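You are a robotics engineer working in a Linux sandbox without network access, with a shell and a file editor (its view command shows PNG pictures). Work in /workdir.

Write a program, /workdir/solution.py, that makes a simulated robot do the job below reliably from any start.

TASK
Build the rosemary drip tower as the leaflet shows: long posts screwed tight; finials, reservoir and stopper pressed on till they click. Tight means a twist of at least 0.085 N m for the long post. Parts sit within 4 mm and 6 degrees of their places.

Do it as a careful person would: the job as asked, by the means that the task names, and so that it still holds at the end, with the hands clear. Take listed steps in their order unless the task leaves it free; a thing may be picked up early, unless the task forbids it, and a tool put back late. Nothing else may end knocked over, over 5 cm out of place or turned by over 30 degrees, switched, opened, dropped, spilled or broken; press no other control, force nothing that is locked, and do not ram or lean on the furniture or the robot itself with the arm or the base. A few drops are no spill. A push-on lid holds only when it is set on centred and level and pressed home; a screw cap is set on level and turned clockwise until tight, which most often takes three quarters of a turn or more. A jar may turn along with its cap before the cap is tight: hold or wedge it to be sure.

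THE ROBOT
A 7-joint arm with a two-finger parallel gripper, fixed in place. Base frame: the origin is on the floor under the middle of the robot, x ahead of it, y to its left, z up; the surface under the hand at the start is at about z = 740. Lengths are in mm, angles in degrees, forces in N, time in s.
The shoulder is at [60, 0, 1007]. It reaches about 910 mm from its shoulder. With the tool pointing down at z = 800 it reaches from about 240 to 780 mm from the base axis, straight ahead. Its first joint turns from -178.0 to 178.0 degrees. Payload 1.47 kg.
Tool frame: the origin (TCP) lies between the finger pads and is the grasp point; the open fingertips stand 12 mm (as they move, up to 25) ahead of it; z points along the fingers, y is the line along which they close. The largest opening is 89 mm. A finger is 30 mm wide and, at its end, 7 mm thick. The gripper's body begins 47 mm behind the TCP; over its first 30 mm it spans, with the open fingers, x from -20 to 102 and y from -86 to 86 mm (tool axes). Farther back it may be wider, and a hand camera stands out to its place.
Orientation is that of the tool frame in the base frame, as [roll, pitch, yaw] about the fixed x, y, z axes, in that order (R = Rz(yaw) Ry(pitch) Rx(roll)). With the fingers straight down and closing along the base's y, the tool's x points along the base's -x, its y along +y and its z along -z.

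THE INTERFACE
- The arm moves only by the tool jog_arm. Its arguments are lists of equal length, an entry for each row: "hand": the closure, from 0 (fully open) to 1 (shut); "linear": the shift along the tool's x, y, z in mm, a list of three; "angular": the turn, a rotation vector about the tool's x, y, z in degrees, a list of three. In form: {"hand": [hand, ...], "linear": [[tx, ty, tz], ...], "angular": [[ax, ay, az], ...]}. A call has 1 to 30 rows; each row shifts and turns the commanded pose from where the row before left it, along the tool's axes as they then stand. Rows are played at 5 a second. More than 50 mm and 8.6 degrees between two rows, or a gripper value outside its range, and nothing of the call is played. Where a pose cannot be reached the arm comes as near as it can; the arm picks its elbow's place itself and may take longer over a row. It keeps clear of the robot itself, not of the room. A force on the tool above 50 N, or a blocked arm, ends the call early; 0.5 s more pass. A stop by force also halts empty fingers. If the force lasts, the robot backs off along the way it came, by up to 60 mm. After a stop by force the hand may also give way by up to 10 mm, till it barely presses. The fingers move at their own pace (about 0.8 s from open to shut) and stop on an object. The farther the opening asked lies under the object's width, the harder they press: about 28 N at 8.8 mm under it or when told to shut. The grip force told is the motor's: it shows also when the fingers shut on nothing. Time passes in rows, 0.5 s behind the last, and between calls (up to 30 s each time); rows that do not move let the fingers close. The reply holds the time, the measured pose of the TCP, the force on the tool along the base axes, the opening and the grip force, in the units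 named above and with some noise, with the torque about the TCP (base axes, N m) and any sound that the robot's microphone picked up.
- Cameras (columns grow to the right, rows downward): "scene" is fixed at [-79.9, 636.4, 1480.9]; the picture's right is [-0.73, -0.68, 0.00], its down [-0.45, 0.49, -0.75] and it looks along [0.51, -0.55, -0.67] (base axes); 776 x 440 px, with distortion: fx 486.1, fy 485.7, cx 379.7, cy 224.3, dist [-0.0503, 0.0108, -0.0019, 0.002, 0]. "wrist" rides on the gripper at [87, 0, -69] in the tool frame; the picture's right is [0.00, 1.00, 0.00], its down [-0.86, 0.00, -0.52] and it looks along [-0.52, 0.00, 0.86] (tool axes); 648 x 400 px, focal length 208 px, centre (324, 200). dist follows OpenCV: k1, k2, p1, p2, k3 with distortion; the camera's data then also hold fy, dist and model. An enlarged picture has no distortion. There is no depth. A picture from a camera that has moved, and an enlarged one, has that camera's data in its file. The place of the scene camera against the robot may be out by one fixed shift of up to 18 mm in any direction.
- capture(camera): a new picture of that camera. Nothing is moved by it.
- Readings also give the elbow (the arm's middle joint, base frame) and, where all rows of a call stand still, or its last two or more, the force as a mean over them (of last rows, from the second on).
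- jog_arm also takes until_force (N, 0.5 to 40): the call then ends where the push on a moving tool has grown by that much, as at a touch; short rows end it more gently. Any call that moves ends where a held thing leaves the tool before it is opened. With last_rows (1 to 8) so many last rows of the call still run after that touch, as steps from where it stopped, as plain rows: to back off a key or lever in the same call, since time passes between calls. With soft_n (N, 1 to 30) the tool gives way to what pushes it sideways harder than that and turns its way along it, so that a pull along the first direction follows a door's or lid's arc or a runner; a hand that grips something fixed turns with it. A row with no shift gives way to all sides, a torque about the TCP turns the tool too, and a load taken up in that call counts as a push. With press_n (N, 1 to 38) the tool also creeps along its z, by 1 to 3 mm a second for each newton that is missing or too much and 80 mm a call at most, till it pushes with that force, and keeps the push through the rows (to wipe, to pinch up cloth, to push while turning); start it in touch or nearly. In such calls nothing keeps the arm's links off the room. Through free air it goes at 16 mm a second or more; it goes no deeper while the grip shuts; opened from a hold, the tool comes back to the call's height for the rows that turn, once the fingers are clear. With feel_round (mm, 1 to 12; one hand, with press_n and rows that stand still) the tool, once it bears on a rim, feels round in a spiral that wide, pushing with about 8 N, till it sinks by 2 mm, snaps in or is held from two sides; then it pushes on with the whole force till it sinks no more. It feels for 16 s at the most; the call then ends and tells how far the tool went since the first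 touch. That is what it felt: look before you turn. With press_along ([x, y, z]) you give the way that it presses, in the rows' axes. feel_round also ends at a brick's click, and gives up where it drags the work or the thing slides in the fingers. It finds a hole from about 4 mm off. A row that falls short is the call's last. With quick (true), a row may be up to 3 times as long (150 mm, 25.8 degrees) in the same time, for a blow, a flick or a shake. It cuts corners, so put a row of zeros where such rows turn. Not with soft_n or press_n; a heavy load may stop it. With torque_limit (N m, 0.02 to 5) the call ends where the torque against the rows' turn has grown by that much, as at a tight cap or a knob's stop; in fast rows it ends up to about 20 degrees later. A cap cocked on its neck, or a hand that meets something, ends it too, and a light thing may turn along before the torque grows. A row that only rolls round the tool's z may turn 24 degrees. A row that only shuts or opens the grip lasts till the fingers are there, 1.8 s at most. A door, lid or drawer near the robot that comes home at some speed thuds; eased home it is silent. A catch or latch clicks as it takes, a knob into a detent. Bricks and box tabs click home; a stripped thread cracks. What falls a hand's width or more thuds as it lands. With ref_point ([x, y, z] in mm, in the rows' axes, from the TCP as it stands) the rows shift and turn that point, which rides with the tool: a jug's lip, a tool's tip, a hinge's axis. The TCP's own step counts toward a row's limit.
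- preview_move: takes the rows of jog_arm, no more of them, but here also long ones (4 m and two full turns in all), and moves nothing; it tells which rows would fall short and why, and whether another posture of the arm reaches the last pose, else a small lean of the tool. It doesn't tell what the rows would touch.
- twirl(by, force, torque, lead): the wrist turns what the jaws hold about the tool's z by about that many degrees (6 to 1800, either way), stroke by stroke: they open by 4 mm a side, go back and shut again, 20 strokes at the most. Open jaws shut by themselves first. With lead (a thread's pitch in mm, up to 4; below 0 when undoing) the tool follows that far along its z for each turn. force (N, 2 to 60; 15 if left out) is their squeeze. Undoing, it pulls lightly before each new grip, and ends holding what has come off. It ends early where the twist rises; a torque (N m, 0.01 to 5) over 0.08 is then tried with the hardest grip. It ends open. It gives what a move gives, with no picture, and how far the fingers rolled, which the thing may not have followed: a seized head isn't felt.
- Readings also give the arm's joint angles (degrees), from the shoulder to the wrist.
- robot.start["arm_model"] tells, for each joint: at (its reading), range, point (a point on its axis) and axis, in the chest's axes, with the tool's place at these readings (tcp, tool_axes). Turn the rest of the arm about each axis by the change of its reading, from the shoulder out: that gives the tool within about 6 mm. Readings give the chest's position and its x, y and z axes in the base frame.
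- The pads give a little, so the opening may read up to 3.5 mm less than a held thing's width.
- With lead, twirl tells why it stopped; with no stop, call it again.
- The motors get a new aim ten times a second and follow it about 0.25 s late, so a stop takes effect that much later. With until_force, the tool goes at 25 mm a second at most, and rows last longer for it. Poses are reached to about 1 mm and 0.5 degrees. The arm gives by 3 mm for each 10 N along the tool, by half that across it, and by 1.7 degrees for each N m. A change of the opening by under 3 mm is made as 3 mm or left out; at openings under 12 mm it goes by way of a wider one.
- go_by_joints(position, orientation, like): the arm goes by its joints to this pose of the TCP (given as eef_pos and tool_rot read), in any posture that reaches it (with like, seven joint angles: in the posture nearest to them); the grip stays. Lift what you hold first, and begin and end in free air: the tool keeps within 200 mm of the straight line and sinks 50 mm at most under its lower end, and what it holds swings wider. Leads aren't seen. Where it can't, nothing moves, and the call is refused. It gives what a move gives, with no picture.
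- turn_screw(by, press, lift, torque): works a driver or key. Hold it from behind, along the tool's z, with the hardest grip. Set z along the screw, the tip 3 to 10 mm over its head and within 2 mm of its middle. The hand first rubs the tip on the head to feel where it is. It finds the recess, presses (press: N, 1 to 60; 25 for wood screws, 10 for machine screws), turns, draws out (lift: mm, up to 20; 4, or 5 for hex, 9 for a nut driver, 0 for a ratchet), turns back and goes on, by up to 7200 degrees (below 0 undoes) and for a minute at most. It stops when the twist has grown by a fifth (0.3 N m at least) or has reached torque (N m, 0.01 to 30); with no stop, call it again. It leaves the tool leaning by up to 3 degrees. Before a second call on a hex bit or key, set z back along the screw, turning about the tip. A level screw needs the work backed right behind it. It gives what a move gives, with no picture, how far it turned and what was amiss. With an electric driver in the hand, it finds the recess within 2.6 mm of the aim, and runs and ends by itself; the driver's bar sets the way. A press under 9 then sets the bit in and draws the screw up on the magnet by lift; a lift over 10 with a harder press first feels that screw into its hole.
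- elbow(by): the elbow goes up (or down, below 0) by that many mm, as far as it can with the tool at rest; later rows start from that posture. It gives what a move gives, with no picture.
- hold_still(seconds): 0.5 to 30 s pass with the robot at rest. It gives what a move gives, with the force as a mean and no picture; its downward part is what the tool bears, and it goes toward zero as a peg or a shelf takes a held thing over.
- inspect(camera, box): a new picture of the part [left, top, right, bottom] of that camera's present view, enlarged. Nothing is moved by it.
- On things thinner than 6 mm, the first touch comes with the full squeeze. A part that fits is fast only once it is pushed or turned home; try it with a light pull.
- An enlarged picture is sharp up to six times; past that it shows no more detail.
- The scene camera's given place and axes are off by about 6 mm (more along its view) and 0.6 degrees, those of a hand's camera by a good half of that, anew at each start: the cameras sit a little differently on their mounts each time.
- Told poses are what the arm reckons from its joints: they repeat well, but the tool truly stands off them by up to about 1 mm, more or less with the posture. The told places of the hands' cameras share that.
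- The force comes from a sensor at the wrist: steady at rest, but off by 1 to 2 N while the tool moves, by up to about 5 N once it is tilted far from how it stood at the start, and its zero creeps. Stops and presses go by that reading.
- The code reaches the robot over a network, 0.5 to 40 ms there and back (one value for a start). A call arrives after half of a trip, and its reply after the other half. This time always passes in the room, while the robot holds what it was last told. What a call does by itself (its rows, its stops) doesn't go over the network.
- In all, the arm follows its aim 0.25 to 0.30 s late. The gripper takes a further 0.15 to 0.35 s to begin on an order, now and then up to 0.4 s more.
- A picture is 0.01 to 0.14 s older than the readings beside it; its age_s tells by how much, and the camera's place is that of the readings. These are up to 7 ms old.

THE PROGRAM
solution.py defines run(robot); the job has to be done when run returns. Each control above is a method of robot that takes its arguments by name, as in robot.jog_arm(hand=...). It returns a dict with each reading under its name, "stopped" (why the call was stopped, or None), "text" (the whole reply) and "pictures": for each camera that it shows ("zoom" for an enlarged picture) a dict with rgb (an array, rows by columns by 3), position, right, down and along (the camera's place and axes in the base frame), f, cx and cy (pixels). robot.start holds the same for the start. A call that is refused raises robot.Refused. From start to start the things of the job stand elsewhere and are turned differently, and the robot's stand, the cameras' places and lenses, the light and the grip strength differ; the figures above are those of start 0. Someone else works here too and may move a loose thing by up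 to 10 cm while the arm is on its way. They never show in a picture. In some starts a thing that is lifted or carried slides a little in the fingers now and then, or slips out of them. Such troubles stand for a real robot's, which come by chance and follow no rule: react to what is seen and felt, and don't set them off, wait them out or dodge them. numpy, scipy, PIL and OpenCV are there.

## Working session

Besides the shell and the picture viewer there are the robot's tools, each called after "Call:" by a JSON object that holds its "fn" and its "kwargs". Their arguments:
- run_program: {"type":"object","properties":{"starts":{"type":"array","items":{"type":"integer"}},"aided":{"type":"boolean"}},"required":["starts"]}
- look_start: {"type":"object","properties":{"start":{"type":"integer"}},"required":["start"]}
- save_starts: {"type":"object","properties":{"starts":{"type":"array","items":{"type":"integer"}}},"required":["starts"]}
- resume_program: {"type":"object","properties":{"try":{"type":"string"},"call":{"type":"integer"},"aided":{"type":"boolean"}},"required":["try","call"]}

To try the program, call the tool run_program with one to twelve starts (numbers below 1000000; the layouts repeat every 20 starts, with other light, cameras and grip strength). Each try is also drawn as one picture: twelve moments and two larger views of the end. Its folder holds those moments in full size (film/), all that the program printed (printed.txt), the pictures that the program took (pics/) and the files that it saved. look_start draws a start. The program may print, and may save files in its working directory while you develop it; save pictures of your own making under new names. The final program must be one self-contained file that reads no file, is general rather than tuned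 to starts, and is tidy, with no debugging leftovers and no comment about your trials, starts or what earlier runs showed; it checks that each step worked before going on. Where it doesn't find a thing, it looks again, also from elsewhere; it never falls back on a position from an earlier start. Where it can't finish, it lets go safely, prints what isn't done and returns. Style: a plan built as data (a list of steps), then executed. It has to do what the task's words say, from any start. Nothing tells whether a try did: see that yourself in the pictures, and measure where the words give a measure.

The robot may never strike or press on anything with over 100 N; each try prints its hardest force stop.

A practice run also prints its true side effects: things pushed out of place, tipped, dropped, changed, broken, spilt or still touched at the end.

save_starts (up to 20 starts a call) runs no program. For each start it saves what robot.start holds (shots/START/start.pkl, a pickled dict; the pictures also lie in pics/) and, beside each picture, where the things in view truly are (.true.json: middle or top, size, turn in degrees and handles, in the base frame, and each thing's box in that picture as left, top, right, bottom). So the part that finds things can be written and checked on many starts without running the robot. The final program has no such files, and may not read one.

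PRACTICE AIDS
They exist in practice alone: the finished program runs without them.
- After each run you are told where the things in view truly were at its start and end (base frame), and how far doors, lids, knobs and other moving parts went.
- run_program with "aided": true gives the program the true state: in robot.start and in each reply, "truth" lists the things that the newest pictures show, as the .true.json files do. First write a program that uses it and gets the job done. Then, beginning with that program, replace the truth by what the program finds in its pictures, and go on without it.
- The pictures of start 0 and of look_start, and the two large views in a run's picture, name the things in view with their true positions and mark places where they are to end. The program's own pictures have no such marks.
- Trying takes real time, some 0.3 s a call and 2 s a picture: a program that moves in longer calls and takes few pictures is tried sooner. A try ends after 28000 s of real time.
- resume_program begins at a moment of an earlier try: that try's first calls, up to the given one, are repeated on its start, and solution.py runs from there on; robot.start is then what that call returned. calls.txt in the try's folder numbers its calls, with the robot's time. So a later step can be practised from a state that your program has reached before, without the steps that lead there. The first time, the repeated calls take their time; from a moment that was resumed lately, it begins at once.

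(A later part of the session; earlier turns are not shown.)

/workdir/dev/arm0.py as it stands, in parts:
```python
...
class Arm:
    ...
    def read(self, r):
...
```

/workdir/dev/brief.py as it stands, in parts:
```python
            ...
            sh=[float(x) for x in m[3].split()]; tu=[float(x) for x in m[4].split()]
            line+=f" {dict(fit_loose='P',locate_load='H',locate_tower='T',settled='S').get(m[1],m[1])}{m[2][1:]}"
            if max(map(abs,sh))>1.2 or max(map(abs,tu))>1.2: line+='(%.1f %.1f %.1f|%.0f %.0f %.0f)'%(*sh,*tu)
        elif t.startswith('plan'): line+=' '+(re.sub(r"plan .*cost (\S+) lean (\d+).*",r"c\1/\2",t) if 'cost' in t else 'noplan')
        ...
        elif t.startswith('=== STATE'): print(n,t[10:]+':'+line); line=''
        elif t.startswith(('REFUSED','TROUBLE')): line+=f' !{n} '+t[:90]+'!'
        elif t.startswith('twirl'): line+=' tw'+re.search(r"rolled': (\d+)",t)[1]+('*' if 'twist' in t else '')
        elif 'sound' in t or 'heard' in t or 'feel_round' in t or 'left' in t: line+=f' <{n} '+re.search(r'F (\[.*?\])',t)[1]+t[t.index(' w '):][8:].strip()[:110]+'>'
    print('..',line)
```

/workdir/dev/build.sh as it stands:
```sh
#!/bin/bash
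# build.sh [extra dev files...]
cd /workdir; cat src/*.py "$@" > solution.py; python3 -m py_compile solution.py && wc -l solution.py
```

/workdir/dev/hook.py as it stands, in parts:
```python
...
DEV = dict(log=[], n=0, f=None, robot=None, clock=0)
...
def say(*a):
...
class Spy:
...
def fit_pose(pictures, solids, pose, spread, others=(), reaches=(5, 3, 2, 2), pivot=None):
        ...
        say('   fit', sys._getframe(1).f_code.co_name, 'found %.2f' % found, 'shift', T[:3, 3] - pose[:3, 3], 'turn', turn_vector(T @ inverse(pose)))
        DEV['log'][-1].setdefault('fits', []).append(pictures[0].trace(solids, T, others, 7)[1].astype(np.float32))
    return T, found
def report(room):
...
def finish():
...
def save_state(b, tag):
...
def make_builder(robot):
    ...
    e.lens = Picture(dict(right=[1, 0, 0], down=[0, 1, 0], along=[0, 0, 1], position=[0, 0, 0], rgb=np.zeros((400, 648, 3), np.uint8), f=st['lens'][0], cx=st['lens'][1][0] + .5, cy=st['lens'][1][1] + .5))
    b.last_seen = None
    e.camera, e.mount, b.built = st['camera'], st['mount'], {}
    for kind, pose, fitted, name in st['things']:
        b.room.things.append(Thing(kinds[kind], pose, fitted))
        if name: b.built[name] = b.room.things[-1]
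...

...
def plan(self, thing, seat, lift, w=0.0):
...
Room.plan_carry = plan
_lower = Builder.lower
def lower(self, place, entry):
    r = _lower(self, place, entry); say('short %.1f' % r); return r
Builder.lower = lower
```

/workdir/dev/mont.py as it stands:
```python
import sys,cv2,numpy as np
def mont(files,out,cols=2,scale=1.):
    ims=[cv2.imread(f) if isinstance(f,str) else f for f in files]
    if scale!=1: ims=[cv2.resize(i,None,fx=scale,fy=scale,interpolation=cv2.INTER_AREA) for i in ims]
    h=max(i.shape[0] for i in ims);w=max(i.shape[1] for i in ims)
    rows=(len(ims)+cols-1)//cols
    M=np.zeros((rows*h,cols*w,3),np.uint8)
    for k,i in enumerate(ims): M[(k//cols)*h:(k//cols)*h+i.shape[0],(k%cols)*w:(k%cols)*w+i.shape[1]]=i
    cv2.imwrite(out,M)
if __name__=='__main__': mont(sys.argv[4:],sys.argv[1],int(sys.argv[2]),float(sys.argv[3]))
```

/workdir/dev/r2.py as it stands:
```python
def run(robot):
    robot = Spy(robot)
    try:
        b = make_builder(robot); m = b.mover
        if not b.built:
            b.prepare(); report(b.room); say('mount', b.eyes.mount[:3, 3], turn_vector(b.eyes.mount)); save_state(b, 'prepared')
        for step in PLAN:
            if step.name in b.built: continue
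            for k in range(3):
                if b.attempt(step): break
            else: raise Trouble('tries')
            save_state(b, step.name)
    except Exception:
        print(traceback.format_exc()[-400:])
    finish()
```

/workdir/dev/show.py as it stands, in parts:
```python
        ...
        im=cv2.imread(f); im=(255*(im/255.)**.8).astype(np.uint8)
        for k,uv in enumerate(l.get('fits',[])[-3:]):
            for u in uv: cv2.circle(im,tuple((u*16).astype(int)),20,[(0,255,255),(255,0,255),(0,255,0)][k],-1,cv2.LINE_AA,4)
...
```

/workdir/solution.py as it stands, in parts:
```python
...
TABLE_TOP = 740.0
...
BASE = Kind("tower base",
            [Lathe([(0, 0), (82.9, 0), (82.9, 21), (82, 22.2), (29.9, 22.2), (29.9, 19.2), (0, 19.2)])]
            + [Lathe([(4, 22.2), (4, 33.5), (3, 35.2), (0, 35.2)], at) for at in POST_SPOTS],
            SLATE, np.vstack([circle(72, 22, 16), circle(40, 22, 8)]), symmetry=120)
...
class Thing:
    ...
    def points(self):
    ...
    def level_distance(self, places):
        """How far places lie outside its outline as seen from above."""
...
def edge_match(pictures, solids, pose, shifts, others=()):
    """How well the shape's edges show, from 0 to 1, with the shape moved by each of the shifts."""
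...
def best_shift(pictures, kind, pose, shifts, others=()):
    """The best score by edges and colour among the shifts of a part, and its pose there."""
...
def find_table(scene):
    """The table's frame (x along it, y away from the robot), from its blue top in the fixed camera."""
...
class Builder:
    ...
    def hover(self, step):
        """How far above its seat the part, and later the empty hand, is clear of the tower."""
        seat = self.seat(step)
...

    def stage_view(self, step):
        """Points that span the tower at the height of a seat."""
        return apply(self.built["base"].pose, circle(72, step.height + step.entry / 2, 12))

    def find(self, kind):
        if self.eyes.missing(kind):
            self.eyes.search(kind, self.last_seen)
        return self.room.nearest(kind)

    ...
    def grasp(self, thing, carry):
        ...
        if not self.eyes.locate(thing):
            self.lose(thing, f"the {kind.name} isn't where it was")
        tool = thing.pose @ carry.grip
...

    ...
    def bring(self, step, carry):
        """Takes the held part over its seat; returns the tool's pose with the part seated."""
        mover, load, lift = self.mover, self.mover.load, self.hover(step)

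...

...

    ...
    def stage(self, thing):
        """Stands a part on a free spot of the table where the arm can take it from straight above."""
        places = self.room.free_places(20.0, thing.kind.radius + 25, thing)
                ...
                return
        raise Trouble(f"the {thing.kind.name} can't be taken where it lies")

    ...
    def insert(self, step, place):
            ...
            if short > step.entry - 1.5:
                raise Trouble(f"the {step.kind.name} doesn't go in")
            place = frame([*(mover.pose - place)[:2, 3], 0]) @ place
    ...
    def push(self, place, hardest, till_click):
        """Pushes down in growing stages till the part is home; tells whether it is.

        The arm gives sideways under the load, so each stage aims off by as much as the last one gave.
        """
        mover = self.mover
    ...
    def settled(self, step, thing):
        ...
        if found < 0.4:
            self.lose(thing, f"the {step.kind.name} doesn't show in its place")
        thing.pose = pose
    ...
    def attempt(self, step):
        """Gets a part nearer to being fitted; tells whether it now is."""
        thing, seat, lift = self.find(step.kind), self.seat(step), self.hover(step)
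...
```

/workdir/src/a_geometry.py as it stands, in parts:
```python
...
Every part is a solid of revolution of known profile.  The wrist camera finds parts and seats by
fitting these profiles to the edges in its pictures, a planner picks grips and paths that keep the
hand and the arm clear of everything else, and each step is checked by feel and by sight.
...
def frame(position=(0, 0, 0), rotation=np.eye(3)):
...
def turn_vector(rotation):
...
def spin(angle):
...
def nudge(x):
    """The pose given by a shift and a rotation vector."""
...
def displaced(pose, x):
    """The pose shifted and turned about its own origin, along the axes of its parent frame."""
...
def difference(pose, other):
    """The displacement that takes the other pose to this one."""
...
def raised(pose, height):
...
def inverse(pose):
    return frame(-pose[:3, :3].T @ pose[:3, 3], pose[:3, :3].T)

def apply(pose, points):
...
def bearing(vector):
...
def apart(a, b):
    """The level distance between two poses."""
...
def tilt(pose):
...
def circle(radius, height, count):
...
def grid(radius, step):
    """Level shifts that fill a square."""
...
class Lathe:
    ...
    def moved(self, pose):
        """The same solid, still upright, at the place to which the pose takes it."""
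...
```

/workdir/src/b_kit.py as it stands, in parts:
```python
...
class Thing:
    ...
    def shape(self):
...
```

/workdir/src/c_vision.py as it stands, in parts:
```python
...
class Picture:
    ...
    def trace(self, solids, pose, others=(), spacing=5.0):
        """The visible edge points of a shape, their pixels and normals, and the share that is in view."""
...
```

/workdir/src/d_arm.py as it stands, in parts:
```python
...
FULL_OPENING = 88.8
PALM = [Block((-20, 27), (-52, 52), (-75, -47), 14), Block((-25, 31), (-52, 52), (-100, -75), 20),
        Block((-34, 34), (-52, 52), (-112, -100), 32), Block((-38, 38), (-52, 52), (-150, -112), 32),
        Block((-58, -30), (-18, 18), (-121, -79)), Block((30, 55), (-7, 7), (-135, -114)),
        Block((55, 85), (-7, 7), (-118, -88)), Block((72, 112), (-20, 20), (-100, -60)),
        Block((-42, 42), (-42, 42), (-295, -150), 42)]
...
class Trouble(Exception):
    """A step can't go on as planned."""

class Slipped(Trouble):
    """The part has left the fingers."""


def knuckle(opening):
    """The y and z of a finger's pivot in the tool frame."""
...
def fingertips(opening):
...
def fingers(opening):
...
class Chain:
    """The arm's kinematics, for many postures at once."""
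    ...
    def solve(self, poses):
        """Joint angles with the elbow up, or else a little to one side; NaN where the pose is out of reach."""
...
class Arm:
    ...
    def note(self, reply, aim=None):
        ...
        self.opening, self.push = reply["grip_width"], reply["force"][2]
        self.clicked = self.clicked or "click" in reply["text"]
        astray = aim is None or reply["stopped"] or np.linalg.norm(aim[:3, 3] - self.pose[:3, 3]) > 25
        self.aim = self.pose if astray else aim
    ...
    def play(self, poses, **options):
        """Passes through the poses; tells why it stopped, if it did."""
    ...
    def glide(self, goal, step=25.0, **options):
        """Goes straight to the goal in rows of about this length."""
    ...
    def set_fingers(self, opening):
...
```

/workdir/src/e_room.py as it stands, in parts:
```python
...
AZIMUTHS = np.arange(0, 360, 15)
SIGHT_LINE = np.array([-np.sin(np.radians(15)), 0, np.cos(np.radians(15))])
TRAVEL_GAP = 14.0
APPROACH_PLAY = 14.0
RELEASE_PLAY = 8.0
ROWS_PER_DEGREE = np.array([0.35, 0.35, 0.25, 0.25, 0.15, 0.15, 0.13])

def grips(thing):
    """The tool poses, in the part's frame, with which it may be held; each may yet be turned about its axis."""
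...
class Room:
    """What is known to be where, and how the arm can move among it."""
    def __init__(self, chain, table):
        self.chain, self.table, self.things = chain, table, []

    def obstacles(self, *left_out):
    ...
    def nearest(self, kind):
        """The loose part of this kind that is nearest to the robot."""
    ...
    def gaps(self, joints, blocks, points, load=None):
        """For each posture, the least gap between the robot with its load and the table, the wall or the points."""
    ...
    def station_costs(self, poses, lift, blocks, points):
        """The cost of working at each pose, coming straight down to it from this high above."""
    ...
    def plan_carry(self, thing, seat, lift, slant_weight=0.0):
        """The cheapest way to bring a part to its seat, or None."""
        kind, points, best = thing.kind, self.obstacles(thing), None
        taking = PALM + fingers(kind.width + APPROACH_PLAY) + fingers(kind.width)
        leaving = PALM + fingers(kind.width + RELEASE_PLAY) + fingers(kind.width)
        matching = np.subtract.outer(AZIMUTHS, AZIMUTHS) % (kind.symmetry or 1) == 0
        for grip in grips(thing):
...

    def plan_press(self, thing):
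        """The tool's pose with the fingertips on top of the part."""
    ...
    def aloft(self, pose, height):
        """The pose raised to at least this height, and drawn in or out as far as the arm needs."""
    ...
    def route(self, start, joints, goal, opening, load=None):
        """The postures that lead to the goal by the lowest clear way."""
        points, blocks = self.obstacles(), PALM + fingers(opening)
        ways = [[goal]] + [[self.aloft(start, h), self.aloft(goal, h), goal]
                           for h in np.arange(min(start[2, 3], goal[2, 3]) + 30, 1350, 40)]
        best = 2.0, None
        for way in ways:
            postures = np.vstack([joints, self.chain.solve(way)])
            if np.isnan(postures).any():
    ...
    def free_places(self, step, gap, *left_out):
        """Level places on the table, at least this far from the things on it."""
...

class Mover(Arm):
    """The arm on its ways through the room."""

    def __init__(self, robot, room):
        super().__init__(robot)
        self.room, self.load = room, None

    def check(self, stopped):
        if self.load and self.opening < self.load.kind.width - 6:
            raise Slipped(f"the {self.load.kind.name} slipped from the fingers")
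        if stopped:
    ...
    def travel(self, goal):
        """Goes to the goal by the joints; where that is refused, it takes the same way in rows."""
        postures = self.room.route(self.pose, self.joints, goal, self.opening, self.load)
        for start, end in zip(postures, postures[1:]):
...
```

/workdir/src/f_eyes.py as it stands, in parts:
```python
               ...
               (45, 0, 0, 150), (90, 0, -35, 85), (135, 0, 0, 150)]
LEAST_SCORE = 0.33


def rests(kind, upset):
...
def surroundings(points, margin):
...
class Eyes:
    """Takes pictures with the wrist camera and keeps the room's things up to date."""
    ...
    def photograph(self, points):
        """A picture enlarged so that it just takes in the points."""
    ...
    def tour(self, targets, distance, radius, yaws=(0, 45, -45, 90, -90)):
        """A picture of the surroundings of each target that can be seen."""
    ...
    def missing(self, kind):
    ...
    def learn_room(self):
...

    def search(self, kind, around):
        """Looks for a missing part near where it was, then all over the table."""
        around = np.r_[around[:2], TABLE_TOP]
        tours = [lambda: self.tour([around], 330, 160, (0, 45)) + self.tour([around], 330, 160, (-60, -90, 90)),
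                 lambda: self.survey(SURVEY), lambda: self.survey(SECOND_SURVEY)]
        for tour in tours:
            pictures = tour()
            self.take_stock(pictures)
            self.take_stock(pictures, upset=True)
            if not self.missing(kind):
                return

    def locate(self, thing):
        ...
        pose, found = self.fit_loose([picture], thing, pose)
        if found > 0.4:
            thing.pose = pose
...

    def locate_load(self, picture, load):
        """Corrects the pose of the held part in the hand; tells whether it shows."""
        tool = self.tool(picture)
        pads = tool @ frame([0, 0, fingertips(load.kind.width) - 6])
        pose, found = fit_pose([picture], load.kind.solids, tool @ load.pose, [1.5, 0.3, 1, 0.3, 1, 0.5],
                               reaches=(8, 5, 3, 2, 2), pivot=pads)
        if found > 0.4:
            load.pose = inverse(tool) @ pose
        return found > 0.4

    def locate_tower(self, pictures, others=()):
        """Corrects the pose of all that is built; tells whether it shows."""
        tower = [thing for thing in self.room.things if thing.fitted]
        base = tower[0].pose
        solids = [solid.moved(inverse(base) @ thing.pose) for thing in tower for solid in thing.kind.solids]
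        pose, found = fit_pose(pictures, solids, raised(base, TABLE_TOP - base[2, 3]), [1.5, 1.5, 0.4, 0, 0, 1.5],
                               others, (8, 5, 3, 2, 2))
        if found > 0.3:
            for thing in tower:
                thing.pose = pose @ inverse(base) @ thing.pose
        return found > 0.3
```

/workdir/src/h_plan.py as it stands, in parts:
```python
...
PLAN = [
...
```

```bash
cd /workdir; python3 - <<'E'
def sub(path, old, new, count=1):
    s=open(path).read(); assert old in s, (path, old); open(path,'w').write(s.replace(old,new,count))
sub('src/a_geometry.py','''    return frame(-pose[:3, :3].T @ pose[:3, 3], pose[:3, :3].T)''','''    return np.linalg.inv(pose)''')
sub('src/d_arm.py','''"click" in reply["text"]''','''any(word in str(reply.get("heard")) for word in ("click", "snap"))''')
sub('src/d_arm.py','''self.pose[:3, 3]) > 25''','''self.pose[:3, 3]) > 50''')
sub('src/d_arm.py','''class Slipped(Trouble):
    """The part has left the fingers."""


''','')
sub('src/e_room.py','''TRAVEL_GAP = 14.0
''','''TRAVEL_GAP = 14.0
TRAVEL_HEIGHT = 85.0    # clears any loose part, also one that has been moved unseen
''')
sub('src/e_room.py','''        ways = [[goal]] + [[self.aloft(start, h), self.aloft(goal, h), goal]
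                           for h in np.arange(min(start[2, 3], goal[2, 3]) + 30, 1350, 40)]
        best = 2.0, None
        for way in ways:
''','''        outline = np.vstack([block.corners for block in blocks] + ([load.points] if load else []))
        floor = TABLE_TOP + TRAVEL_HEIGHT + max(pose[2, 3] - apply(pose, outline)[:, 2].min() for pose in (start, goal))
        lowest, best = min(start[2, 3], goal[2, 3]), (2.0, None)
        for height in [0] * int(lowest > floor or apart(start, goal) < 25) + list(np.arange(max(lowest + 30, floor), 1350, 40)):
            way = [self.aloft(end, height) for end in (start, goal) if end[2, 3] < height] + [goal]
''')
sub('src/e_room.py','''        self.room, self.load = room, None

    def check(self, stopped):
        if self.load and self.opening < self.load.kind.width - 6:
            raise Slipped(''','''        self.room, self.load, self.free_height = room, None, 0.0

    @property
    def holding(self):
        return self.load is not None and self.opening > self.load.kind.width - 6

    def check(self, stopped):
        if self.load and not self.holding:
            raise Trouble(''')
s=open('src/e_room.py').read().rstrip('\n')
s=s.replace('''        postures = self.room.route(self.pose''','''        self.free_height = 0.0
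        postures = self.room.route(self.pose''')
s+='''
        self.free_height = goal[2, 3]

    def retreat(self):
        """Rises straight up into free air."""
        self.glide(raised(self.aim, max(self.free_height - self.aim[2, 3], 20)), 15, until_force=25)


'''
s=s.replace('''

class Mover(Arm):''','''
    def spare_spots(self, thing):
        """Poses on the table, best first, where a part may stand in easy reach with space round it."""
        places = self.free_places(20.0, thing.kind.radius + 25, thing)
        reach = np.linalg.norm((places - self.chain.shoulder)[:, :2], axis=1)
        space = np.min([other.level_distance(places) for other in self.things if other is not thing], axis=0)
        way = np.linalg.norm((places - thing.middle)[:, :2], axis=1)
        order = np.argsort(np.abs(reach - 500) + 0.2 * way - 2 * np.minimum(space, 150))
        return [frame(place + [0, 0, TABLE_TOP]) for place in places[order[:80:8]]]


class Mover(Arm):''')
open('src/e_room.py','w').write(s)

s=open('src/f_eyes.py').read()
a=s.index('    def locate_load(')
s=s[:a]+'''    def locate_load(self, picture, load):
        """Corrects the pose of the held part in the hand, where it may have slid; tells whether it shows."""
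        tool, solids = self.tool(picture), load.kind.solids
        pads = tool @ frame([0, 0, fingertips(load.kind.width) - 6])

        def fit(guess):
            return fit_pose([picture], solids, guess, [1.5, 0.3, 1, 0.3, 1, 0.5], reaches=(8, 5, 3, 2, 2), pivot=pads)

        pose, found = fit(tool @ load.pose)
        if found < WELL_SEEN:
            slides = grid(14, 0.7)[:, [0, 2, 1]] @ tool[:3, :3].T
            turned = [pads @ nudge([0, 0, 0, 0, a, 0]) @ inverse(pads) @ tool @ load.pose for a in np.arange(-24, 25, 2)]
            scores = np.array([edge_match([picture], solids, guess, slides) for guess in turned])
            fits = [fit(frame(slides[scores[k].argmax()]) @ turned[k]) for k in np.argsort(-scores.max(1))[:4]]
            pose, found = max([(pose, found + 0.05)] + fits, key=lambda item: item[1])
        if found > SEEN:
            load.pose = inverse(tool) @ pose
        return found > SEEN

    def tower(self):
        """All that is built, and its solids in the frame of the base."""
        things = [thing for thing in self.room.things if thing.fitted]
        return things, [solid.moved(inverse(things[0].pose) @ t.pose) for t in things for solid in t.kind.solids]

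    def locate_tower(self, pictures, others=(), guess=None):
        """Corrects the pose of all that is built; tells whether it shows."""
        things, solids = self.tower()
        base = things[0].pose
        guess = base if guess is None else guess
        pose, found = fit_pose(pictures, solids, raised(guess, TABLE_TOP - guess[2, 3]), [1.5, 1.5, 0.4, 0, 0, 1.5],
                               others, (8, 5, 3, 2, 2))
        if found > SEEN:
            for thing in things:
                thing.pose = pose @ inverse(base) @ thing.pose
        return found > SEEN

    def find_tower(self):
        """Looks at the tower from two sides, and looks round for it if it isn't where it was."""
        things, solids = self.tower()
        base = things[0].pose
        target = apply(base, [0, 0, max(thing.points[:, 2].max() for thing in things) / 2 - TABLE_TOP / 2])
        for distance, radius in ((240 + target[2] - TABLE_TOP, 110), (420, 200)):
            pictures = [p for side in (1, -1) for p in self.tour([target], distance, radius, (60 * side, 30 * side))]
            if pictures and self.locate_tower(pictures):
                return
            guess = best_shift(pictures, BASE, base, grid(radius - 80, 2.0))[1]
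            guess = max((guess @ spin(a) for a in np.arange(-60, 60, 1.5)),
                        key=lambda pose: edge_match(pictures, solids[1:], pose, grid(2, 1.0)).max())
            if pictures and self.locate_tower(pictures, guess=guess):
                return
        raise Trouble("the tower can't be found")


'''
s=s.replace('LEAST_SCORE = 0.33\n','LEAST_SCORE = 0.33\nSEEN, WELL_SEEN = 0.4, 0.65     # shares of a shape\'s edges that a picture shows\n').replace('found > 0.4','found > SEEN')
open('src/f_eyes.py','w').write(s)
E
cat > src/g_work.py <<'E'
# ---------------------------------------------------------------- working

TOUCH = 6.0         # the push at which a part counts as resting
GRIP_PUSH = 12.0    # the push that the fingers can give without sliding
HARDEST_PUSH = 41.0
TIGHT = 0.13        # N m, with a margin over the 0.085 that is asked for
THREAD_PITCH = 1.5
SLANT_WEIGHTS = {"rest": 0.0, "screw": 1.0, "click": 0.1}
STEEPEST = {"rest": 46, "screw": 76, "click": 46}
ATTEMPTS = 10


@dataclass
class Step:
    name: str
    kind: Kind
    on: tuple               # the parts that carry it
    height: float           # of its foot above the table
    entry: float            # how far it goes into or over them
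    finish: str = "rest"    # rest, screw or click
    at: tuple = (0, 0)      # its place on them


class Hand:
    """Takes, carries, pushes and releases parts."""

    def __init__(self, mover, eyes):
        self.mover, self.eyes, self.room = mover, eyes, mover.room

    def grasp(self, thing, grip):
        mover, kind = self.mover, thing.kind
        mover.set_fingers(kind.width + APPROACH_PLAY)
        mover.travel(raised(thing.pose @ grip, thing.lift))
        if not self.eyes.locate(thing):
            self.room.lose(thing, "isn't where it was")
        tool = thing.pose @ grip
        mover.check(mover.glide(raised(tool, thing.lift - 15)))
        if mover.glide(tool, 5, until_force=8):
            self.room.lose(thing, "can't be reached by the fingers")
        mover.set_fingers(0)
        if abs(mover.opening - kind.width) > 4.5:
            mover.set_fingers(max(mover.opening, kind.width) + RELEASE_PLAY)
            self.room.lose(thing, "isn't between the fingers")
        mover.load = Thing(kind, inverse(mover.pose) @ thing.pose)
        self.room.things.remove(thing)

    def pick(self, thing, grip):
        self.grasp(thing, grip)
        self.mover.check(self.mover.glide(raised(self.mover.aim, thing.lift), 15))

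    def look_at_load(self, *more):
        """A picture of the held part and of more points, with the part's pose in the hand corrected from it."""
        mover, load = self.mover, self.mover.load
        shown = load.points[load.points[:, 2] > fingertips(load.kind.width) - 30]
        picture = self.eyes.photograph(np.vstack([surroundings(apply(mover.pose, shown[::5]), 12), *more]))
        return picture if self.eyes.locate_load(picture, load) else None

    def lower(self, place, entry):
        """Lowers the hand till it touches; returns how far above its place it ends."""
        mover = self.mover
        near = raised(place, entry + 4)
        if mover.aim[2, 3] < near[2, 3] or not mover.glide(near, 5, until_force=TOUCH):
            mover.check(None)
            mover.glide(raised(place, -4), max(1.0, (entry + 8) / 29), until_force=TOUCH)
        mover.check(None)
        return mover.pose[2, 3] - place[2, 3]

    def push(self, place, hardest, till_click):
        """Pushes down in growing stages till the part is home; tells whether it is.

        The arm gives sideways under the load, so each stage aims off by as much as the last one gave.
        """
        mover, stopped = self.mover, None

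        def home():
            return mover.clicked if till_click else mover.pose[2, 3] < place[2, 3] + 0.8

        while not (home() or stopped) and mover.push < hardest and mover.aim[2, 3] > place[2, 3] - 35:
            lead = difference(mover.aim, mover.pose)
            lead[2] = mover.aim[2, 3] - place[2, 3] - np.clip((hardest - mover.push) / 3, 1.5, 3.5)
            stopped = mover.glide(displaced(place, lead), 1.5)
        done = home()
        mover.glide(raised(place, mover.pose[2, 3] - place[2, 3] + 0.3), 3)
        return done

    def let_go(self, lift):
        mover, load = self.mover, self.mover.load
        thing, mover.load = Thing(load.kind, mover.pose @ load.pose), None
        mover.set_fingers(load.kind.width + RELEASE_PLAY)
        self.room.things.append(thing)
        mover.check(mover.glide(raised(mover.aim, lift), 15))
        return thing

    def set_down(self, spots):
        """Stands the held part on the first of these spots that the arm can reach."""
        mover, load = self.mover, self.mover.load
        self.look_at_load()
        for spot in spots:
            lift = Thing(load.kind, spot).lift
            costs = self.room.station_costs([spot @ spin(a) @ inverse(load.pose) for a in AZIMUTHS], lift,
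                                            hand_shape(load.kind, RELEASE_PLAY), self.room.obstacles())
            if np.isfinite(costs).any():
                spot = spot @ spin(AZIMUTHS[costs.argmin()])
                mover.travel(raised(spot @ inverse(load.pose), lift))
                self.look_at_load()
                mover.check(mover.glide(raised(spot @ inverse(load.pose), lift - 3)))
                self.lower(spot @ inverse(load.pose), 2)
                mover.glide(raised(mover.pose, 0.3))
                self.let_go(lift).pose = spot
                return
        raise Trouble(f"there is no place to put the {load.kind.name} down")

    def stage(self, thing):
        """Stands a part on a free spot of the table where the arm can take it from straight above."""
        spots = self.room.spare_spots(thing)
        for k, spot in enumerate(spots[:5]):
            carry = self.room.plan_carry(thing, spot, Thing(thing.kind, spot).lift)
            if carry:
                self.pick(thing, carry.grip)
                return self.set_down(spots[k:] + spots[:k])
        raise Trouble(f"the {thing.kind.name} can't be taken where it lies")


class Builder:
    """Carries out the steps of a plan."""

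    def __init__(self, robot, plan):
        self.robot, self.built = robot, {}
        self.room = Room(Chain(robot.start), find_table(robot.start["pictures"]["scene"]))
        self.mover = Mover(robot, self.room)
        self.eyes = Eyes(robot, self.mover, [BASE] + [step.kind for step in plan])
        self.hand = Hand(self.mover, self.eyes)

    def prepare(self):
        self.mover.check(self.mover.glide(raised(self.mover.aim, max(1080 - self.mover.aim[2, 3], 0))))
        self.eyes.learn_room()
        self.built["base"] = self.room.nearest(BASE)
        self.built["base"].fitted = True
        self.eyes.find_tower()

    def seat(self, step):
        base = self.built["base"].pose
        middle = np.mean([apply(self.built[name].pose, [*step.at, 0]) for name in step.on], axis=0)
        return frame([*middle[:2], base[2, 3] + step.height], base[:3, :3])

    def hover(self, step):
        """How far above its seat the part, and later the empty hand, is clear of the tower."""
        seat = self.seat(step)
        top = max(t.points[:, 2].max() for t in self.built.values() if apart(t.pose, seat) < 70)
        return max(top + 22 - seat[2, 3], Thing(step.kind, seat).lift)

    def storey(self, step):
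        """Points that span the tower at the height of a seat."""
        return apply(self.built["base"].pose, circle(72, step.height + step.entry / 2, 12))

    def started(self, step):
        """The part that already sits on the step's seat, home or not, or None."""
        seat = self.seat(step)
        return next((t for t in self.room.things if t.kind is step.kind and not t.fitted and apart(t.pose, seat) < 4
                     and tilt(t.pose) < 8 and -4 < t.pose[2, 3] - seat[2, 3] < max(step.entry - 1.5, 3)), None)

    def bring(self, step, turn):
        """Takes the held part over its seat; returns the tool's pose with the part seated."""
        mover, load, lift = self.mover, self.mover.load, self.hover(step)

        def place():
            return self.seat(step) @ spin(turn) @ inverse(load.pose)

        for _ in range(3):
            planned = place()
            mover.travel(raised(planned, lift))
            picture = self.hand.look_at_load(self.storey(step))
            if picture is None:
                raise Trouble(f"the {step.kind.name} doesn't show in the hand")
            if not self.eyes.locate_tower([picture], [(step.kind.solids, self.eyes.tool(picture) @ load.pose)]):
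                raise Trouble("the tower isn't where it was")
            if np.abs(difference(place(), planned)).max() < 4:
                break
        joints = self.room.chain.solve([place()])
        if np.isnan(joints).any() or self.room.gaps(joints, hand_shape(step.kind, 4), self.room.obstacles())[0] <= 0:
            raise Trouble(f"the {step.kind.name} sits badly in the hand")
        mover.check(mover.glide(raised(place(), lift - 3)))
        return place()

    def insert(self, step, place):
        """Lowers the held part into its seat; tells whether it is home."""
        mover, hanging = self.mover, self.mover.push
        short = self.hand.lower(place, step.entry)
        if short > max(step.entry - 1.5, 3):
            mover.play([mover.aim] * 6, press_n=10, feel_round=4, press_along=(-mover.aim[2, :3]).tolist())
            mover.check(None)
            mover.aim, short = mover.pose, mover.pose[2, 3] - place[2, 3]
            if short > max(step.entry - 1.5, 3):
                raise Trouble(f"the {step.kind.name} doesn't go in")
            place = frame([*(mover.pose - place)[:2, 3], 0]) @ place
        if step.finish != "screw":
            return self.hand.push(place, hanging + GRIP_PUSH, step.finish == "click")
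        if tilt(mover.load.pose) < 178.5 or np.hypot(*apply(mover.load.pose, [0, 0, 0])[:2]) > 2.5:
            return False
        return any(mover.note(self.robot.twirl(by=1440, force=20, torque=TIGHT, lead=THREAD_PITCH))
                   and "twist" in mover.reply["stopped"] for _ in range(3))

    def press(self, step, thing):
        """Presses a part with the fingertips; tells whether it is home."""
        mover, above = self.mover, thing.pose[2, 3] - self.seat(step)[2, 3]
        place = raised(self.room.plan_press(thing), -above)
        mover.travel(raised(place, above + 25))
        mover.set_fingers(step.kind.crown)
        mover.check(mover.glide(raised(place, above + 12)))
        free = mover.push
        if self.hand.lower(place, above + 2) < -3:
            self.room.lose(thing, "isn't under the fingertips")
        home = self.hand.push(place, free + HARDEST_PUSH, step.finish == "click")
        mover.check(mover.glide(raised(place, above + 30), 15))
        mover.set_fingers(50)
        return home

    def check_seat(self, step, thing):
        """Corrects the pose of a part that was put on its seat; tells whether it is in its place."""
        picture = self.eyes.photograph(np.vstack([surroundings(thing.points[::5], 15), self.storey(step)]))
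        self.eyes.locate_tower([picture], [thing.shape])
        seat, kind = self.seat(step), step.kind
        seat = seat @ spin(kind.symmetry * round(bearing((inverse(seat) @ thing.pose)[:, 0]) / (kind.symmetry or 1)))
        fits = [fit_pose([picture], kind.solids, raised(seat, height), [1, 1, 1.5, 1, 1, 1 * bool(kind.symmetry)],
                         self.room.near(thing), (8, 5, 3, 2, 2)) for height in {0, round(thing.pose[2, 3] - seat[2, 3])}]
        pose, found = max(fits, key=lambda item: item[1])
        if found < SEEN:
            self.room.lose(thing, "doesn't show in its place")
        thing.pose = frame(pose[:3, 3], seat[:3, :3]) if tilt(pose) < 3 else pose
        return apart(pose, seat) < 2.5 and abs(pose[2, 3] - seat[2, 3]) < 2.5 and tilt(pose) < 3

    def attempt(self, step):
        """Gets a part nearer to being fitted; tells whether it now is."""
        thing, seat, lift = self.started(step), self.seat(step), self.hover(step)
        if thing and step.finish != "screw":
            home = self.press(step, thing)
        elif thing:
            self.hand.grasp(thing, self.room.plan_twirl(thing))
            home = self.insert(step, raised(self.mover.pose, seat[2, 3] - thing.pose[2, 3]))
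            thing = self.hand.let_go(lift)
        else:
            thing = self.eyes.find(step.kind)
            carry = self.room.plan_carry(thing, seat, lift, SLANT_WEIGHTS[step.finish])
            if carry is None or 180 - tilt(carry.grip) > STEEPEST[step.finish]:
                self.hand.stage(thing)
                return False
            self.hand.pick(thing, carry.grip)
            home = self.insert(step, self.bring(step, carry.turn))
            thing = self.hand.let_go(lift)
        if self.check_seat(step, thing) and home:
            thing.pose[2, 3], thing.fitted = self.seat(step)[2, 3], True
            self.built[step.name] = thing
        return thing.fitted

    def recover(self, step):
        """Gets the hand empty and into free air, and looks where the tower is."""
        mover = self.mover
        if mover.load and not mover.holding:
            fallen, mover.load = Thing(mover.load.kind, mover.pose @ mover.load.pose), None
            self.room.last_seen[fallen.kind] = fallen.middle
            if apart(fallen.pose, self.seat(step)) < 6:
                self.room.things.append(Thing(fallen.kind, frame(self.seat(step)[:3, 3], fallen.pose[:3, :3])))
        mover.retreat()
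        if mover.load:
            self.hand.set_down(self.room.spare_spots(Thing(mover.load.kind, mover.pose @ mover.load.pose)))
            self.eyes.find_tower()

    def perform(self, step):
        """Fits a part, trying again after any trouble; tells whether it is done."""
        self.mover.clicked, troubled = False, False
        for _ in range(ATTEMPTS):
            try:
                if troubled:
                    self.recover(step)
                troubled = False
                if self.attempt(step):
                    return True
            except (Trouble, self.robot.Refused) as trouble:
                print(f"{step.name}: {trouble}")
                troubled = True
        return False

    def withdraw(self):
        """Puts down what is held and takes the open hand clear of everything."""
        mover = self.mover
        mover.retreat()
        if mover.holding:
            self.hand.set_down(self.room.spare_spots(Thing(mover.load.kind, mover.pose @ mover.load.pose)))
        mover.load = None
        mover.travel(self.room.aloft(mover.pose, mover.pose[2, 3] + 40))
        mover.set_fingers(FULL_OPENING)


E
cat >> src/h_plan.py <<'E'
def run(robot):
    builder = Builder(robot, PLAN)
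    try:
        builder.prepare()
        for step in PLAN:
            if not builder.perform(step):
                break
    except (Trouble, robot.Refused) as trouble:
        print(trouble)
    try:
        builder.withdraw()
    except (Trouble, robot.Refused) as trouble:
        print(trouble)
    undone = [step.name for step in PLAN if step.name not in builder.built]
    print("Not done: " + ", ".join(undone) if undone else "The tower is built.")
E
python3 - <<'E'
def sub(path, old, new, count=1):
    s=open(path).read(); assert old in s, (path, old); open(path,'w').write(s.replace(old,new,count))
sub('/workdir/src/e_room.py','''        taking = PALM + fingers(kind.width + APPROACH_PLAY) + fingers(kind.width)
        leaving = PALM + fingers(kind.width + RELEASE_PLAY) + fingers(kind.width)
''','''        taking, leaving = hand_shape(kind, APPROACH_PLAY), hand_shape(kind, RELEASE_PLAY)
''')
sub('/workdir/src/e_room.py','''def grips(thing):''','''def hand_shape(kind, play):
    """The space that the hand takes up as it opens this much wider than a part."""
    return PALM + fingers(kind.width + play) + fingers(kind.width)


def grips(thing):''')
sub('/workdir/src/e_room.py','''        self.chain, self.table, self.things = chain, table, []
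''','''        self.chain, self.table, self.things, self.last_seen = chain, table, [], {}

    def lose(self, thing, how):
        """Forgets a part that has to be looked for again."""
        self.things.remove(thing)
        self.last_seen[thing.kind] = thing.middle
        raise Trouble(f"the {thing.kind.name} {how}")
''')
sub('/workdir/src/e_room.py','''    def plan_press(self''','''    def plan_twirl(self, thing):
        """The upright grip on a post from which the wrist turns it best."""
        poses = [frame(thing.pose[:3, 3]) @ spin(a) @ next(grips(thing)) for a in AZIMUTHS]
        costs = self.station_costs(poses, thing.lift, hand_shape(thing.kind, APPROACH_PLAY), self.obstacles(thing))
        if not np.isfinite(costs).any():
            raise Trouble(f"the {thing.kind.name} can't be turned where it stands")
        return inverse(thing.pose) @ poses[costs.argmin()]

    def plan_press(self''')
sub('/workdir/src/f_eyes.py','''    def search(self, kind, around):
        """Looks for a missing part near where it was, then all over the table."""
        around = np.r_[around[:2], TABLE_TOP]
''','''    def find(self, kind):
        """A loose part of this kind; a missing one is looked for near where it was, then all over the table."""
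        around = np.r_[self.room.last_seen.get(kind, self.room.table[:3, 3])[:2], TABLE_TOP]
''')
sub('/workdir/src/f_eyes.py','''            pictures = tour()
            self.take_stock(pictures)
            self.take_stock(pictures, upset=True)
            if not self.missing(kind):
                return
''','''            if self.missing(kind):
                pictures = tour()
                self.take_stock(pictures)
                self.take_stock(pictures, upset=True)
        return self.room.nearest(kind)
''')
# dev hooks
s=open('/workdir/dev/hook.py').read()
s=s.replace("    b.last_seen = None\n","    b.hand = Hand(b.mover, b.eyes)\n")
s=s.replace("Thing(kinds[kind], pose, fitted))","Thing(kinds[kind], frame(pose[:3, 3], Rotation.from_matrix(pose[:3, :3] / np.linalg.norm(pose[:3, :3], axis=0)).as_matrix()), fitted))")
s=s.replace("_lower = Builder.lower","_lower = Hand.lower").replace("Builder.lower = lower","Hand.lower = lower")
s+='''
import builtins
def print(*a, **k):
    if k.get('file'): return builtins.print(*a, **k)
    say('TROUBLE', *a); builtins.print(DEV['n'], *[str(x)[:400] for x in a])
'''
open('/workdir/dev/hook.py','w').write(s)
open('/workdir/dev/r2.py','w').write('''
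def run(robot):
    robot = Spy(robot)
    try:
        b = make_builder(robot); m = b.mover
        if not b.built:
            b.prepare(); report(b.room); say('mount', b.eyes.mount[:3, 3], turn_vector(b.eyes.mount)); save_state(b, 'prepared')
        for step in PLAN:
            if step.name in b.built: continue
            if not b.perform(step):
                print('FAILED', step.name); break
            save_state(b, step.name); finish()
        b.withdraw()
    except Exception:
        print(traceback.format_exc()[-400:])
    finish()
''')
s=open('/workdir/dev/brief.py').read().replace("settled='S'","settled='S',check_seat='S',fit='H'").replace("'<listcomp>'","x")
open('/workdir/dev/brief.py','w').write(s)
E
cd /workdir; python3 dev/state.py 019 291 && dev/build.sh dev/st.py dev/hook.py dev/r2.py; python3 -m pyflakes solution.py 2>&1 | head
```

```text
1639 solution.py
python3.13: No module named pyflakes
```

Call:
{"fn": "resume_program", "kwargs": {"try": "019_start3", "call": 291}}

```text
start 3: the program ran to its end; ended at 1073 s after 248 calls; force stops 0; side effects: none; picture: runs/022_start3/film.png
truly, at the start (base frame, mm): tower base middle [300.0, 301.0, 757.0], turned 146.0 degrees; short post middle [188.0, 580.0, 791.0], turned -46.0 degrees; short post middle [226.0, 540.0, 791.0], turned -46.0 degrees; short post middle [263.0, 501.0, 791.0], turned -46.0 degrees; ring shelf middle [589.0, 274.0, 745.0], turned -53.0 degrees; ring shelf middle [783.0, 232.0, 745.0], turned 47.0 degrees; drip dish middle [24.0, 481.0, 747.0], turned -52.0 degrees; small carafe middle [153.0, 463.0, 773.0], turned 71.0 degrees; infusion cup middle [90.0, 399.0, 770.0], turned -47.0 degrees; steel filter middle [76.0, 635.0, 766.0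], turned -88.0 degrees; rosemary pod middle [460.0, 350.0, 769.0], turned 76.0 degrees; spreader lid middle [572.0, 98.0, 748.0], turned -61.0 degrees; drip valve middle [472.0, 183.0, 761.0], turned -88.0 degrees; long post middle [227.0, 618.0, 810.0], turned -46.0 degrees; finial middle [373.0, 488.0, 751.0], turned 86.0 degrees; long post middle [265.0, 578.0, 810.0], turned -46.0 degrees
truly, at the end (base frame, mm): tower base middle [301.0, 302.0, 757.0], turned 146.0 degrees; short post middle [271.0, 257.0, 923.0], turned -66.0 degrees; short post middle [277.0, 351.0, 923.0], turned -36.0 degrees; ring shelf middle [302.0, 302.0, 873.0], turned 26.0 degrees; ring shelf middle [302.0, 302.0, 953.0], turned 26.0 degrees; drip dish middle [301.0, 302.0, 766.0], turned -26.0 degrees; small carafe middle [302.0, 303.0, 796.0], turned -6.0 degrees; infusion cup middle [303.0, 302.0, 874.0], turned -80.0 degrees; steel filter middle [303.0, 302.0, 888.0], turned -119.0 degrees; drip valve middle [303.0, 302.0, 968.0], turned -63.0 degrees; finial middle [271.0, 257.0, 969.0], turned 66.0 degrees; long post middle [270.0, 257.0, 828.0], turned -55.0 degrees; finial middle [355.0, 298.0, 969.0], turned 104.0 degrees; long post middle [277.0, 350.0, 828.0], turned -63.0 degrees; finial middle [277.0, 351.0, 969.0], turned -169.0 degrees; amber reservoir middle [303.0, 302.0, 1016.0], turned -156.0 degrees
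304 finial 1: the finial sits badly in the hand
```

```bash
cd /workdir/dev; python3 brief.py 022 | cut -c1-420; grep -n -A3 "^\[30[34]" ../runs/022_start3/dev.txt | cut -c1-160 | head -8; python3 - <<'E'
import cv2,glob
im=cv2.imread('/workdir/runs/022_start3/film.png'); print(im.shape)
h=im.shape[0]; cv2.imwrite('/tmp/a.png',cv2.resize(im[int(h*.55):],None,fx=.7,fy=.7,interpolation=cv2.INTER_AREA))
E
```

```text
# 022_start3
358 finial 1: c2.1/5 P.73 H.55 H.52 H.52 H.69 H.57 T.81 H.73 T.72 !304 TROUBLE finial 1: the finial sits badly in the hand! H.62 H.75 H.68 H.54 H.73 H.77 s1.3 c1.6/0 P.83 H.93 T.81 s1.9 T.83 S.72 S.94(1.0 1.4 -1.3|-0 0 0) s0.4 <354 [-0.9, -0.2, 25.6]{'heard': 'snap'}> T.83 S.93 S.94
394 finial 2: c1.6/0 P.76 H.96 T.90 s1.8 T.84 S.93 S.93 s0.6 <390 [-1.3, -0.1, 28.1]{'heard': 'snap'}> T.79 S.94 S.94
428 finial 3: c1.9/5 P.80 H.82 T.80 s1.5 T.77 S.77 S.78 s0.2 <424 [-0.3, 0.2, 14.6]{'heard': 'snap'}> T.70 S.74 S.74(0.1 1.3 -1.1|-0 0 -0)
446 drip valve: c0.0/0 P.91 H.86 T.77 s-0.3 T.75 S.89 S.89
501 reservoir: c17.5/55 c11.9/55 P.87 H.47 H.47(0.8 -1.1 2.0|1 1 1) H.31 H.45 H.33 H.66 s-0.7 c0.0/0 P.76 H.89 T.83 s1.0 T.74 S.92 S.93 s1.3 <497 [-1.0, -0.3, 21.3]{'heard': 'snap'}> T.78 S.92 S.92
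536 stopper: c0.0/0 P.87 H.90 T.83 s1.8 T.83 S.91(0.3 -0.3 1.4|-0 0 0) S.92 s-1.0 <532 [-0.9, -0.2, 25.1]{'heard': 'snap'}> T.81 S.91 S.93(0.5 0.3 -1.3|-0 0 -0)
.. 
18:[303  734.3     4]   go_by_joints 0  [273.8, 340.4, 1025.6] F [-0.4, 0.8, 0.2] w 17.5   [ 56 -22   0 131   3  62 -17]
19:[304  734.3     4]    fit fit found 0.73 shift [ 0.1   0.02 -0.09] turn [-0.05  0.03 -0.02]
20:[304  734.3     4]    fit locate_tower found 0.72 shift [-0.01  0.07 -0.12] turn [ 0.    0.   -0.08]
21:[304  734.3     4] TROUBLE finial 1: the finial sits badly in the hand
22-[305  736.2     4]   jog_arm 2 {'until_force': 25} [273.8, 340.6, 1045.7] F [-0.3, 0.7, -0.2] w 17.5   
23-[306  736.2     4]    fit fit found 0.62 shift [ 0.18 -0.01 -0.07] turn [-0.06  0.04 -0.05]
24-[306  736.2     5]    fit fit found 0.75 shift [0.32 0.06 0.21] turn [ 0.14 -0.06 -0.03]
(1000, 1280, 3)
```

View /tmp/a.png

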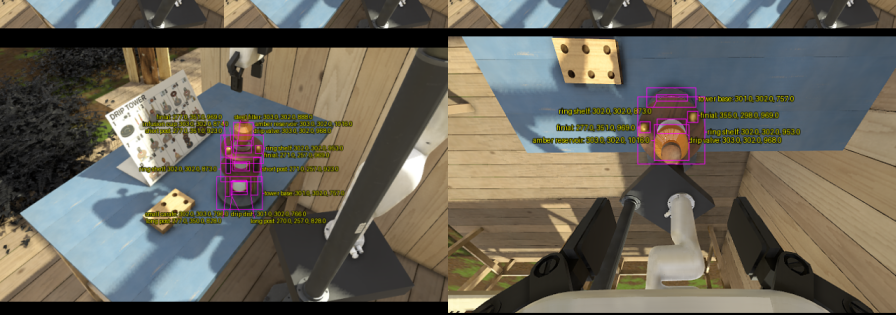

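```bash
cd /workdir; cd dev; grep "fit fit " ../runs/022_start3/dev.txt | cut -c1-110 | awk 'NR<=6||(NR>=17&&NR<=24)'; python3 - <<'E'
import re
s=open('hook.py').read()
s=s.replace("""        DEV['log'][-1].setdefault('fits', []).append(pictures[0].trace(solids, T, others, 7)[1].astype(np.float32))""","""        DEV['log'][-1].setdefault('fits', []).append(pictures[0].trace(solids, T, others, 7)[1].astype(np.float32))
        DEV['log'][-1].setdefault('found', []).append((sys._getframe(1).f_code.co_name, found))""")
open('hook.py','w').write(s)
s=open('show.py').read()
s=s.replace("l.get('fits',[])[-3:]","(l.get('fits',[])[:1]+l.get('fits',[])[1:][-2:])")
open('show.py','w').write(s)
E
python3 show.py 022 0.6 3 302 304 452 455 456 458 459 460 461 462 | tail -1
```

```text
[302  731.4     4]    fit fit found 0.55 shift [ 0.11 -0.41  0.26] turn [ 0.02 -0.02 -0.02]
[302  731.4     4]    fit fit found 0.52 shift [0.18 0.14 0.08] turn [ 0.04 -0.02 -0.02]
[302  731.4     4]    fit fit found 0.52 shift [ 0.15 -0.03 -0.15] turn [-0.03 -0.01 -0.02]
[302  731.4     4]    fit fit found 0.69 shift [0.23 0.04 0.11] turn [ 0.05 -0.01 -0.06]
[302  731.4     4]    fit fit found 0.57 shift [ 0.25 -0.06 -0.11] turn [ 0.   -0.02 -0.02]
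[304  734.3     4]    fit fit found 0.73 shift [ 0.1   0.02 -0.09] turn [-0.05  0.03 -0.02]
[455  949.3    22]    fit fit found 0.47 shift [0.2  0.27 0.45] turn [-0.1  -0.16  0.18]
[455  949.3    23]    fit fit found 0.47 shift [ 0.8  -1.09  2.  ] turn [1.18 0.93 0.65]
[455  949.3    23]    fit fit found 0.31 shift [-0.21  0.73 -0.98] turn [-0.24 -0.29  0.1 ]
[455  949.3    23]    fit fit found 0.45 shift [ 0.02  0.52 -0.08] turn [-0.09 -0.18  0.26]
[455  949.3    23]    fit fit found 0.33 shift [-0.13  0.57 -0.5 ] turn [-0.31 -0.35  0.09]
[459  956.1    24]    fit fit found 0.66 shift [ 0.34  0.36 -0.21] turn [ 0.24 -0.44 -0.06]
[477  983.8    25]    fit fit found 0.89 shift [-0.23 -0.68  0.03] turn [0.08 0.07 0.  ]
[512 1035.1    28]    fit fit found 0.90 shift [-0.51 -0.5   0.1 ] turn [ 0.01 -0.02  0.  ]
```

View /tmp/a.png

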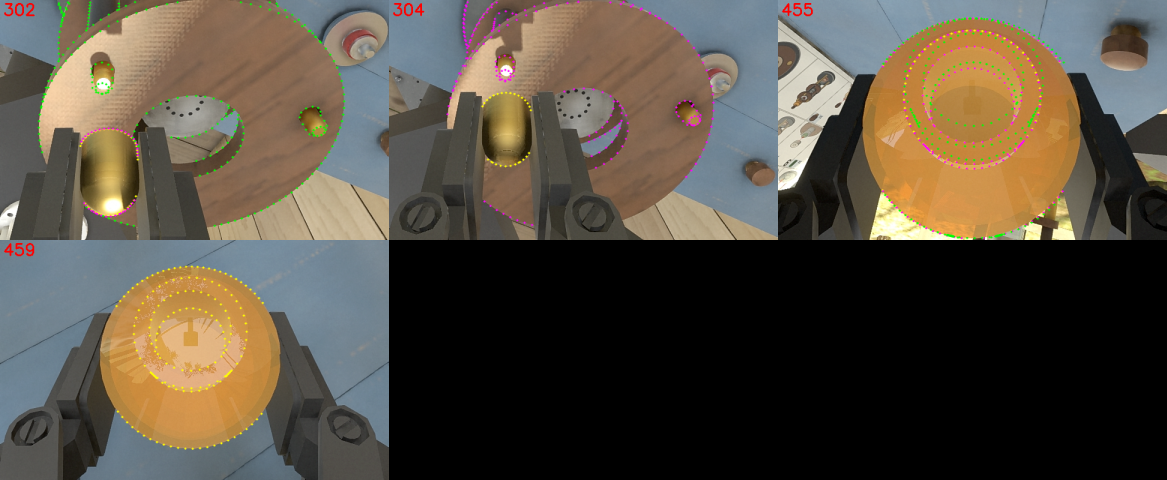

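```bash
cd /workdir; python3 - <<'E'
def sub(path, old, new, count=1):
    s=open(path).read(); assert old in s, (path, old); open(path,'w').write(s.replace(old,new,count))
s=open('src/f_eyes.py').read()
a=s.index('        pose, found = fit(tool @ load.pose)'); b=s.index('        if found > SEEN:\n            load.pose')
s=s[:a]+'''        def merit(item):
            slide = difference(item[0], expected)
            return item[1] - 0.006 * np.linalg.norm(slide[:3]) - 0.012 * np.linalg.norm(slide[3:])

        expected = tool @ load.pose
        pose, found = fit(expected)
        if found < WELL_SEEN:
            slides = grid(14, 0.7)[:, [0, 2, 1]] @ tool[:3, :3].T
            turned = [pads @ nudge([0, 0, 0, 0, a, 0]) @ inverse(pads) @ expected for a in np.arange(-24, 25, 2)]
            scores = np.array([edge_match([picture], solids, guess, slides) for guess in turned])
            tries = {len(turned) // 2, *np.argsort(-scores.max(1))[:4]}
            other = max((fit(frame(slides[scores[k].argmax()]) @ turned[k]) for k in tries), key=merit)
            if merit(other) > found + 0.06:
                pose, found = other
'''+s[b:]
open('src/f_eyes.py','w').write(s)
s=open('dev/hook.py').read()
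s+='''
_ll = Eyes.locate_load
def ll(self, picture, load):
    before = load.pose.copy(); r = _ll(self, picture, load)
    d = difference(load.pose, before)
    if np.abs(d).max() > 1.5 or not r: say('LOAD', r, d.round(1))
    return r
Eyes.locate_load = ll
'''
open('dev/hook.py','w').write(s)
s=open('dev/brief.py').read()
s=s.replace("('REFUSED','TROUBLE')","('REFUSED','TROUBLE','LOAD')").replace("t[:90]","t.replace('TROUBLE ','')[:90]")
s=s.replace("""        elif 'sound' in t""","""        elif "'heard': 'snap'" in t: line+=' snap%.0f'%float(re.search(r'F \\[.*?,.*?,(.*?)\\]',t)[1])
        elif 'sound' in t""")
s=s.replace("""            line+=f" {dict""","""            if m[1]=='fit' and n==lastH: continue
            if m[1]=='fit': lastH=n
            line+=f" {dict""").replace("line=''\n    for","line=''; lastH=-1\n    for").replace(">1.2 or max(map(abs,tu))>1.2",">2 or max(map(abs,tu))>2")
open('dev/brief.py','w').write(s)
E
dev/build.sh dev/hook.py dev/r2.py
```

```text
1654 solution.py
```

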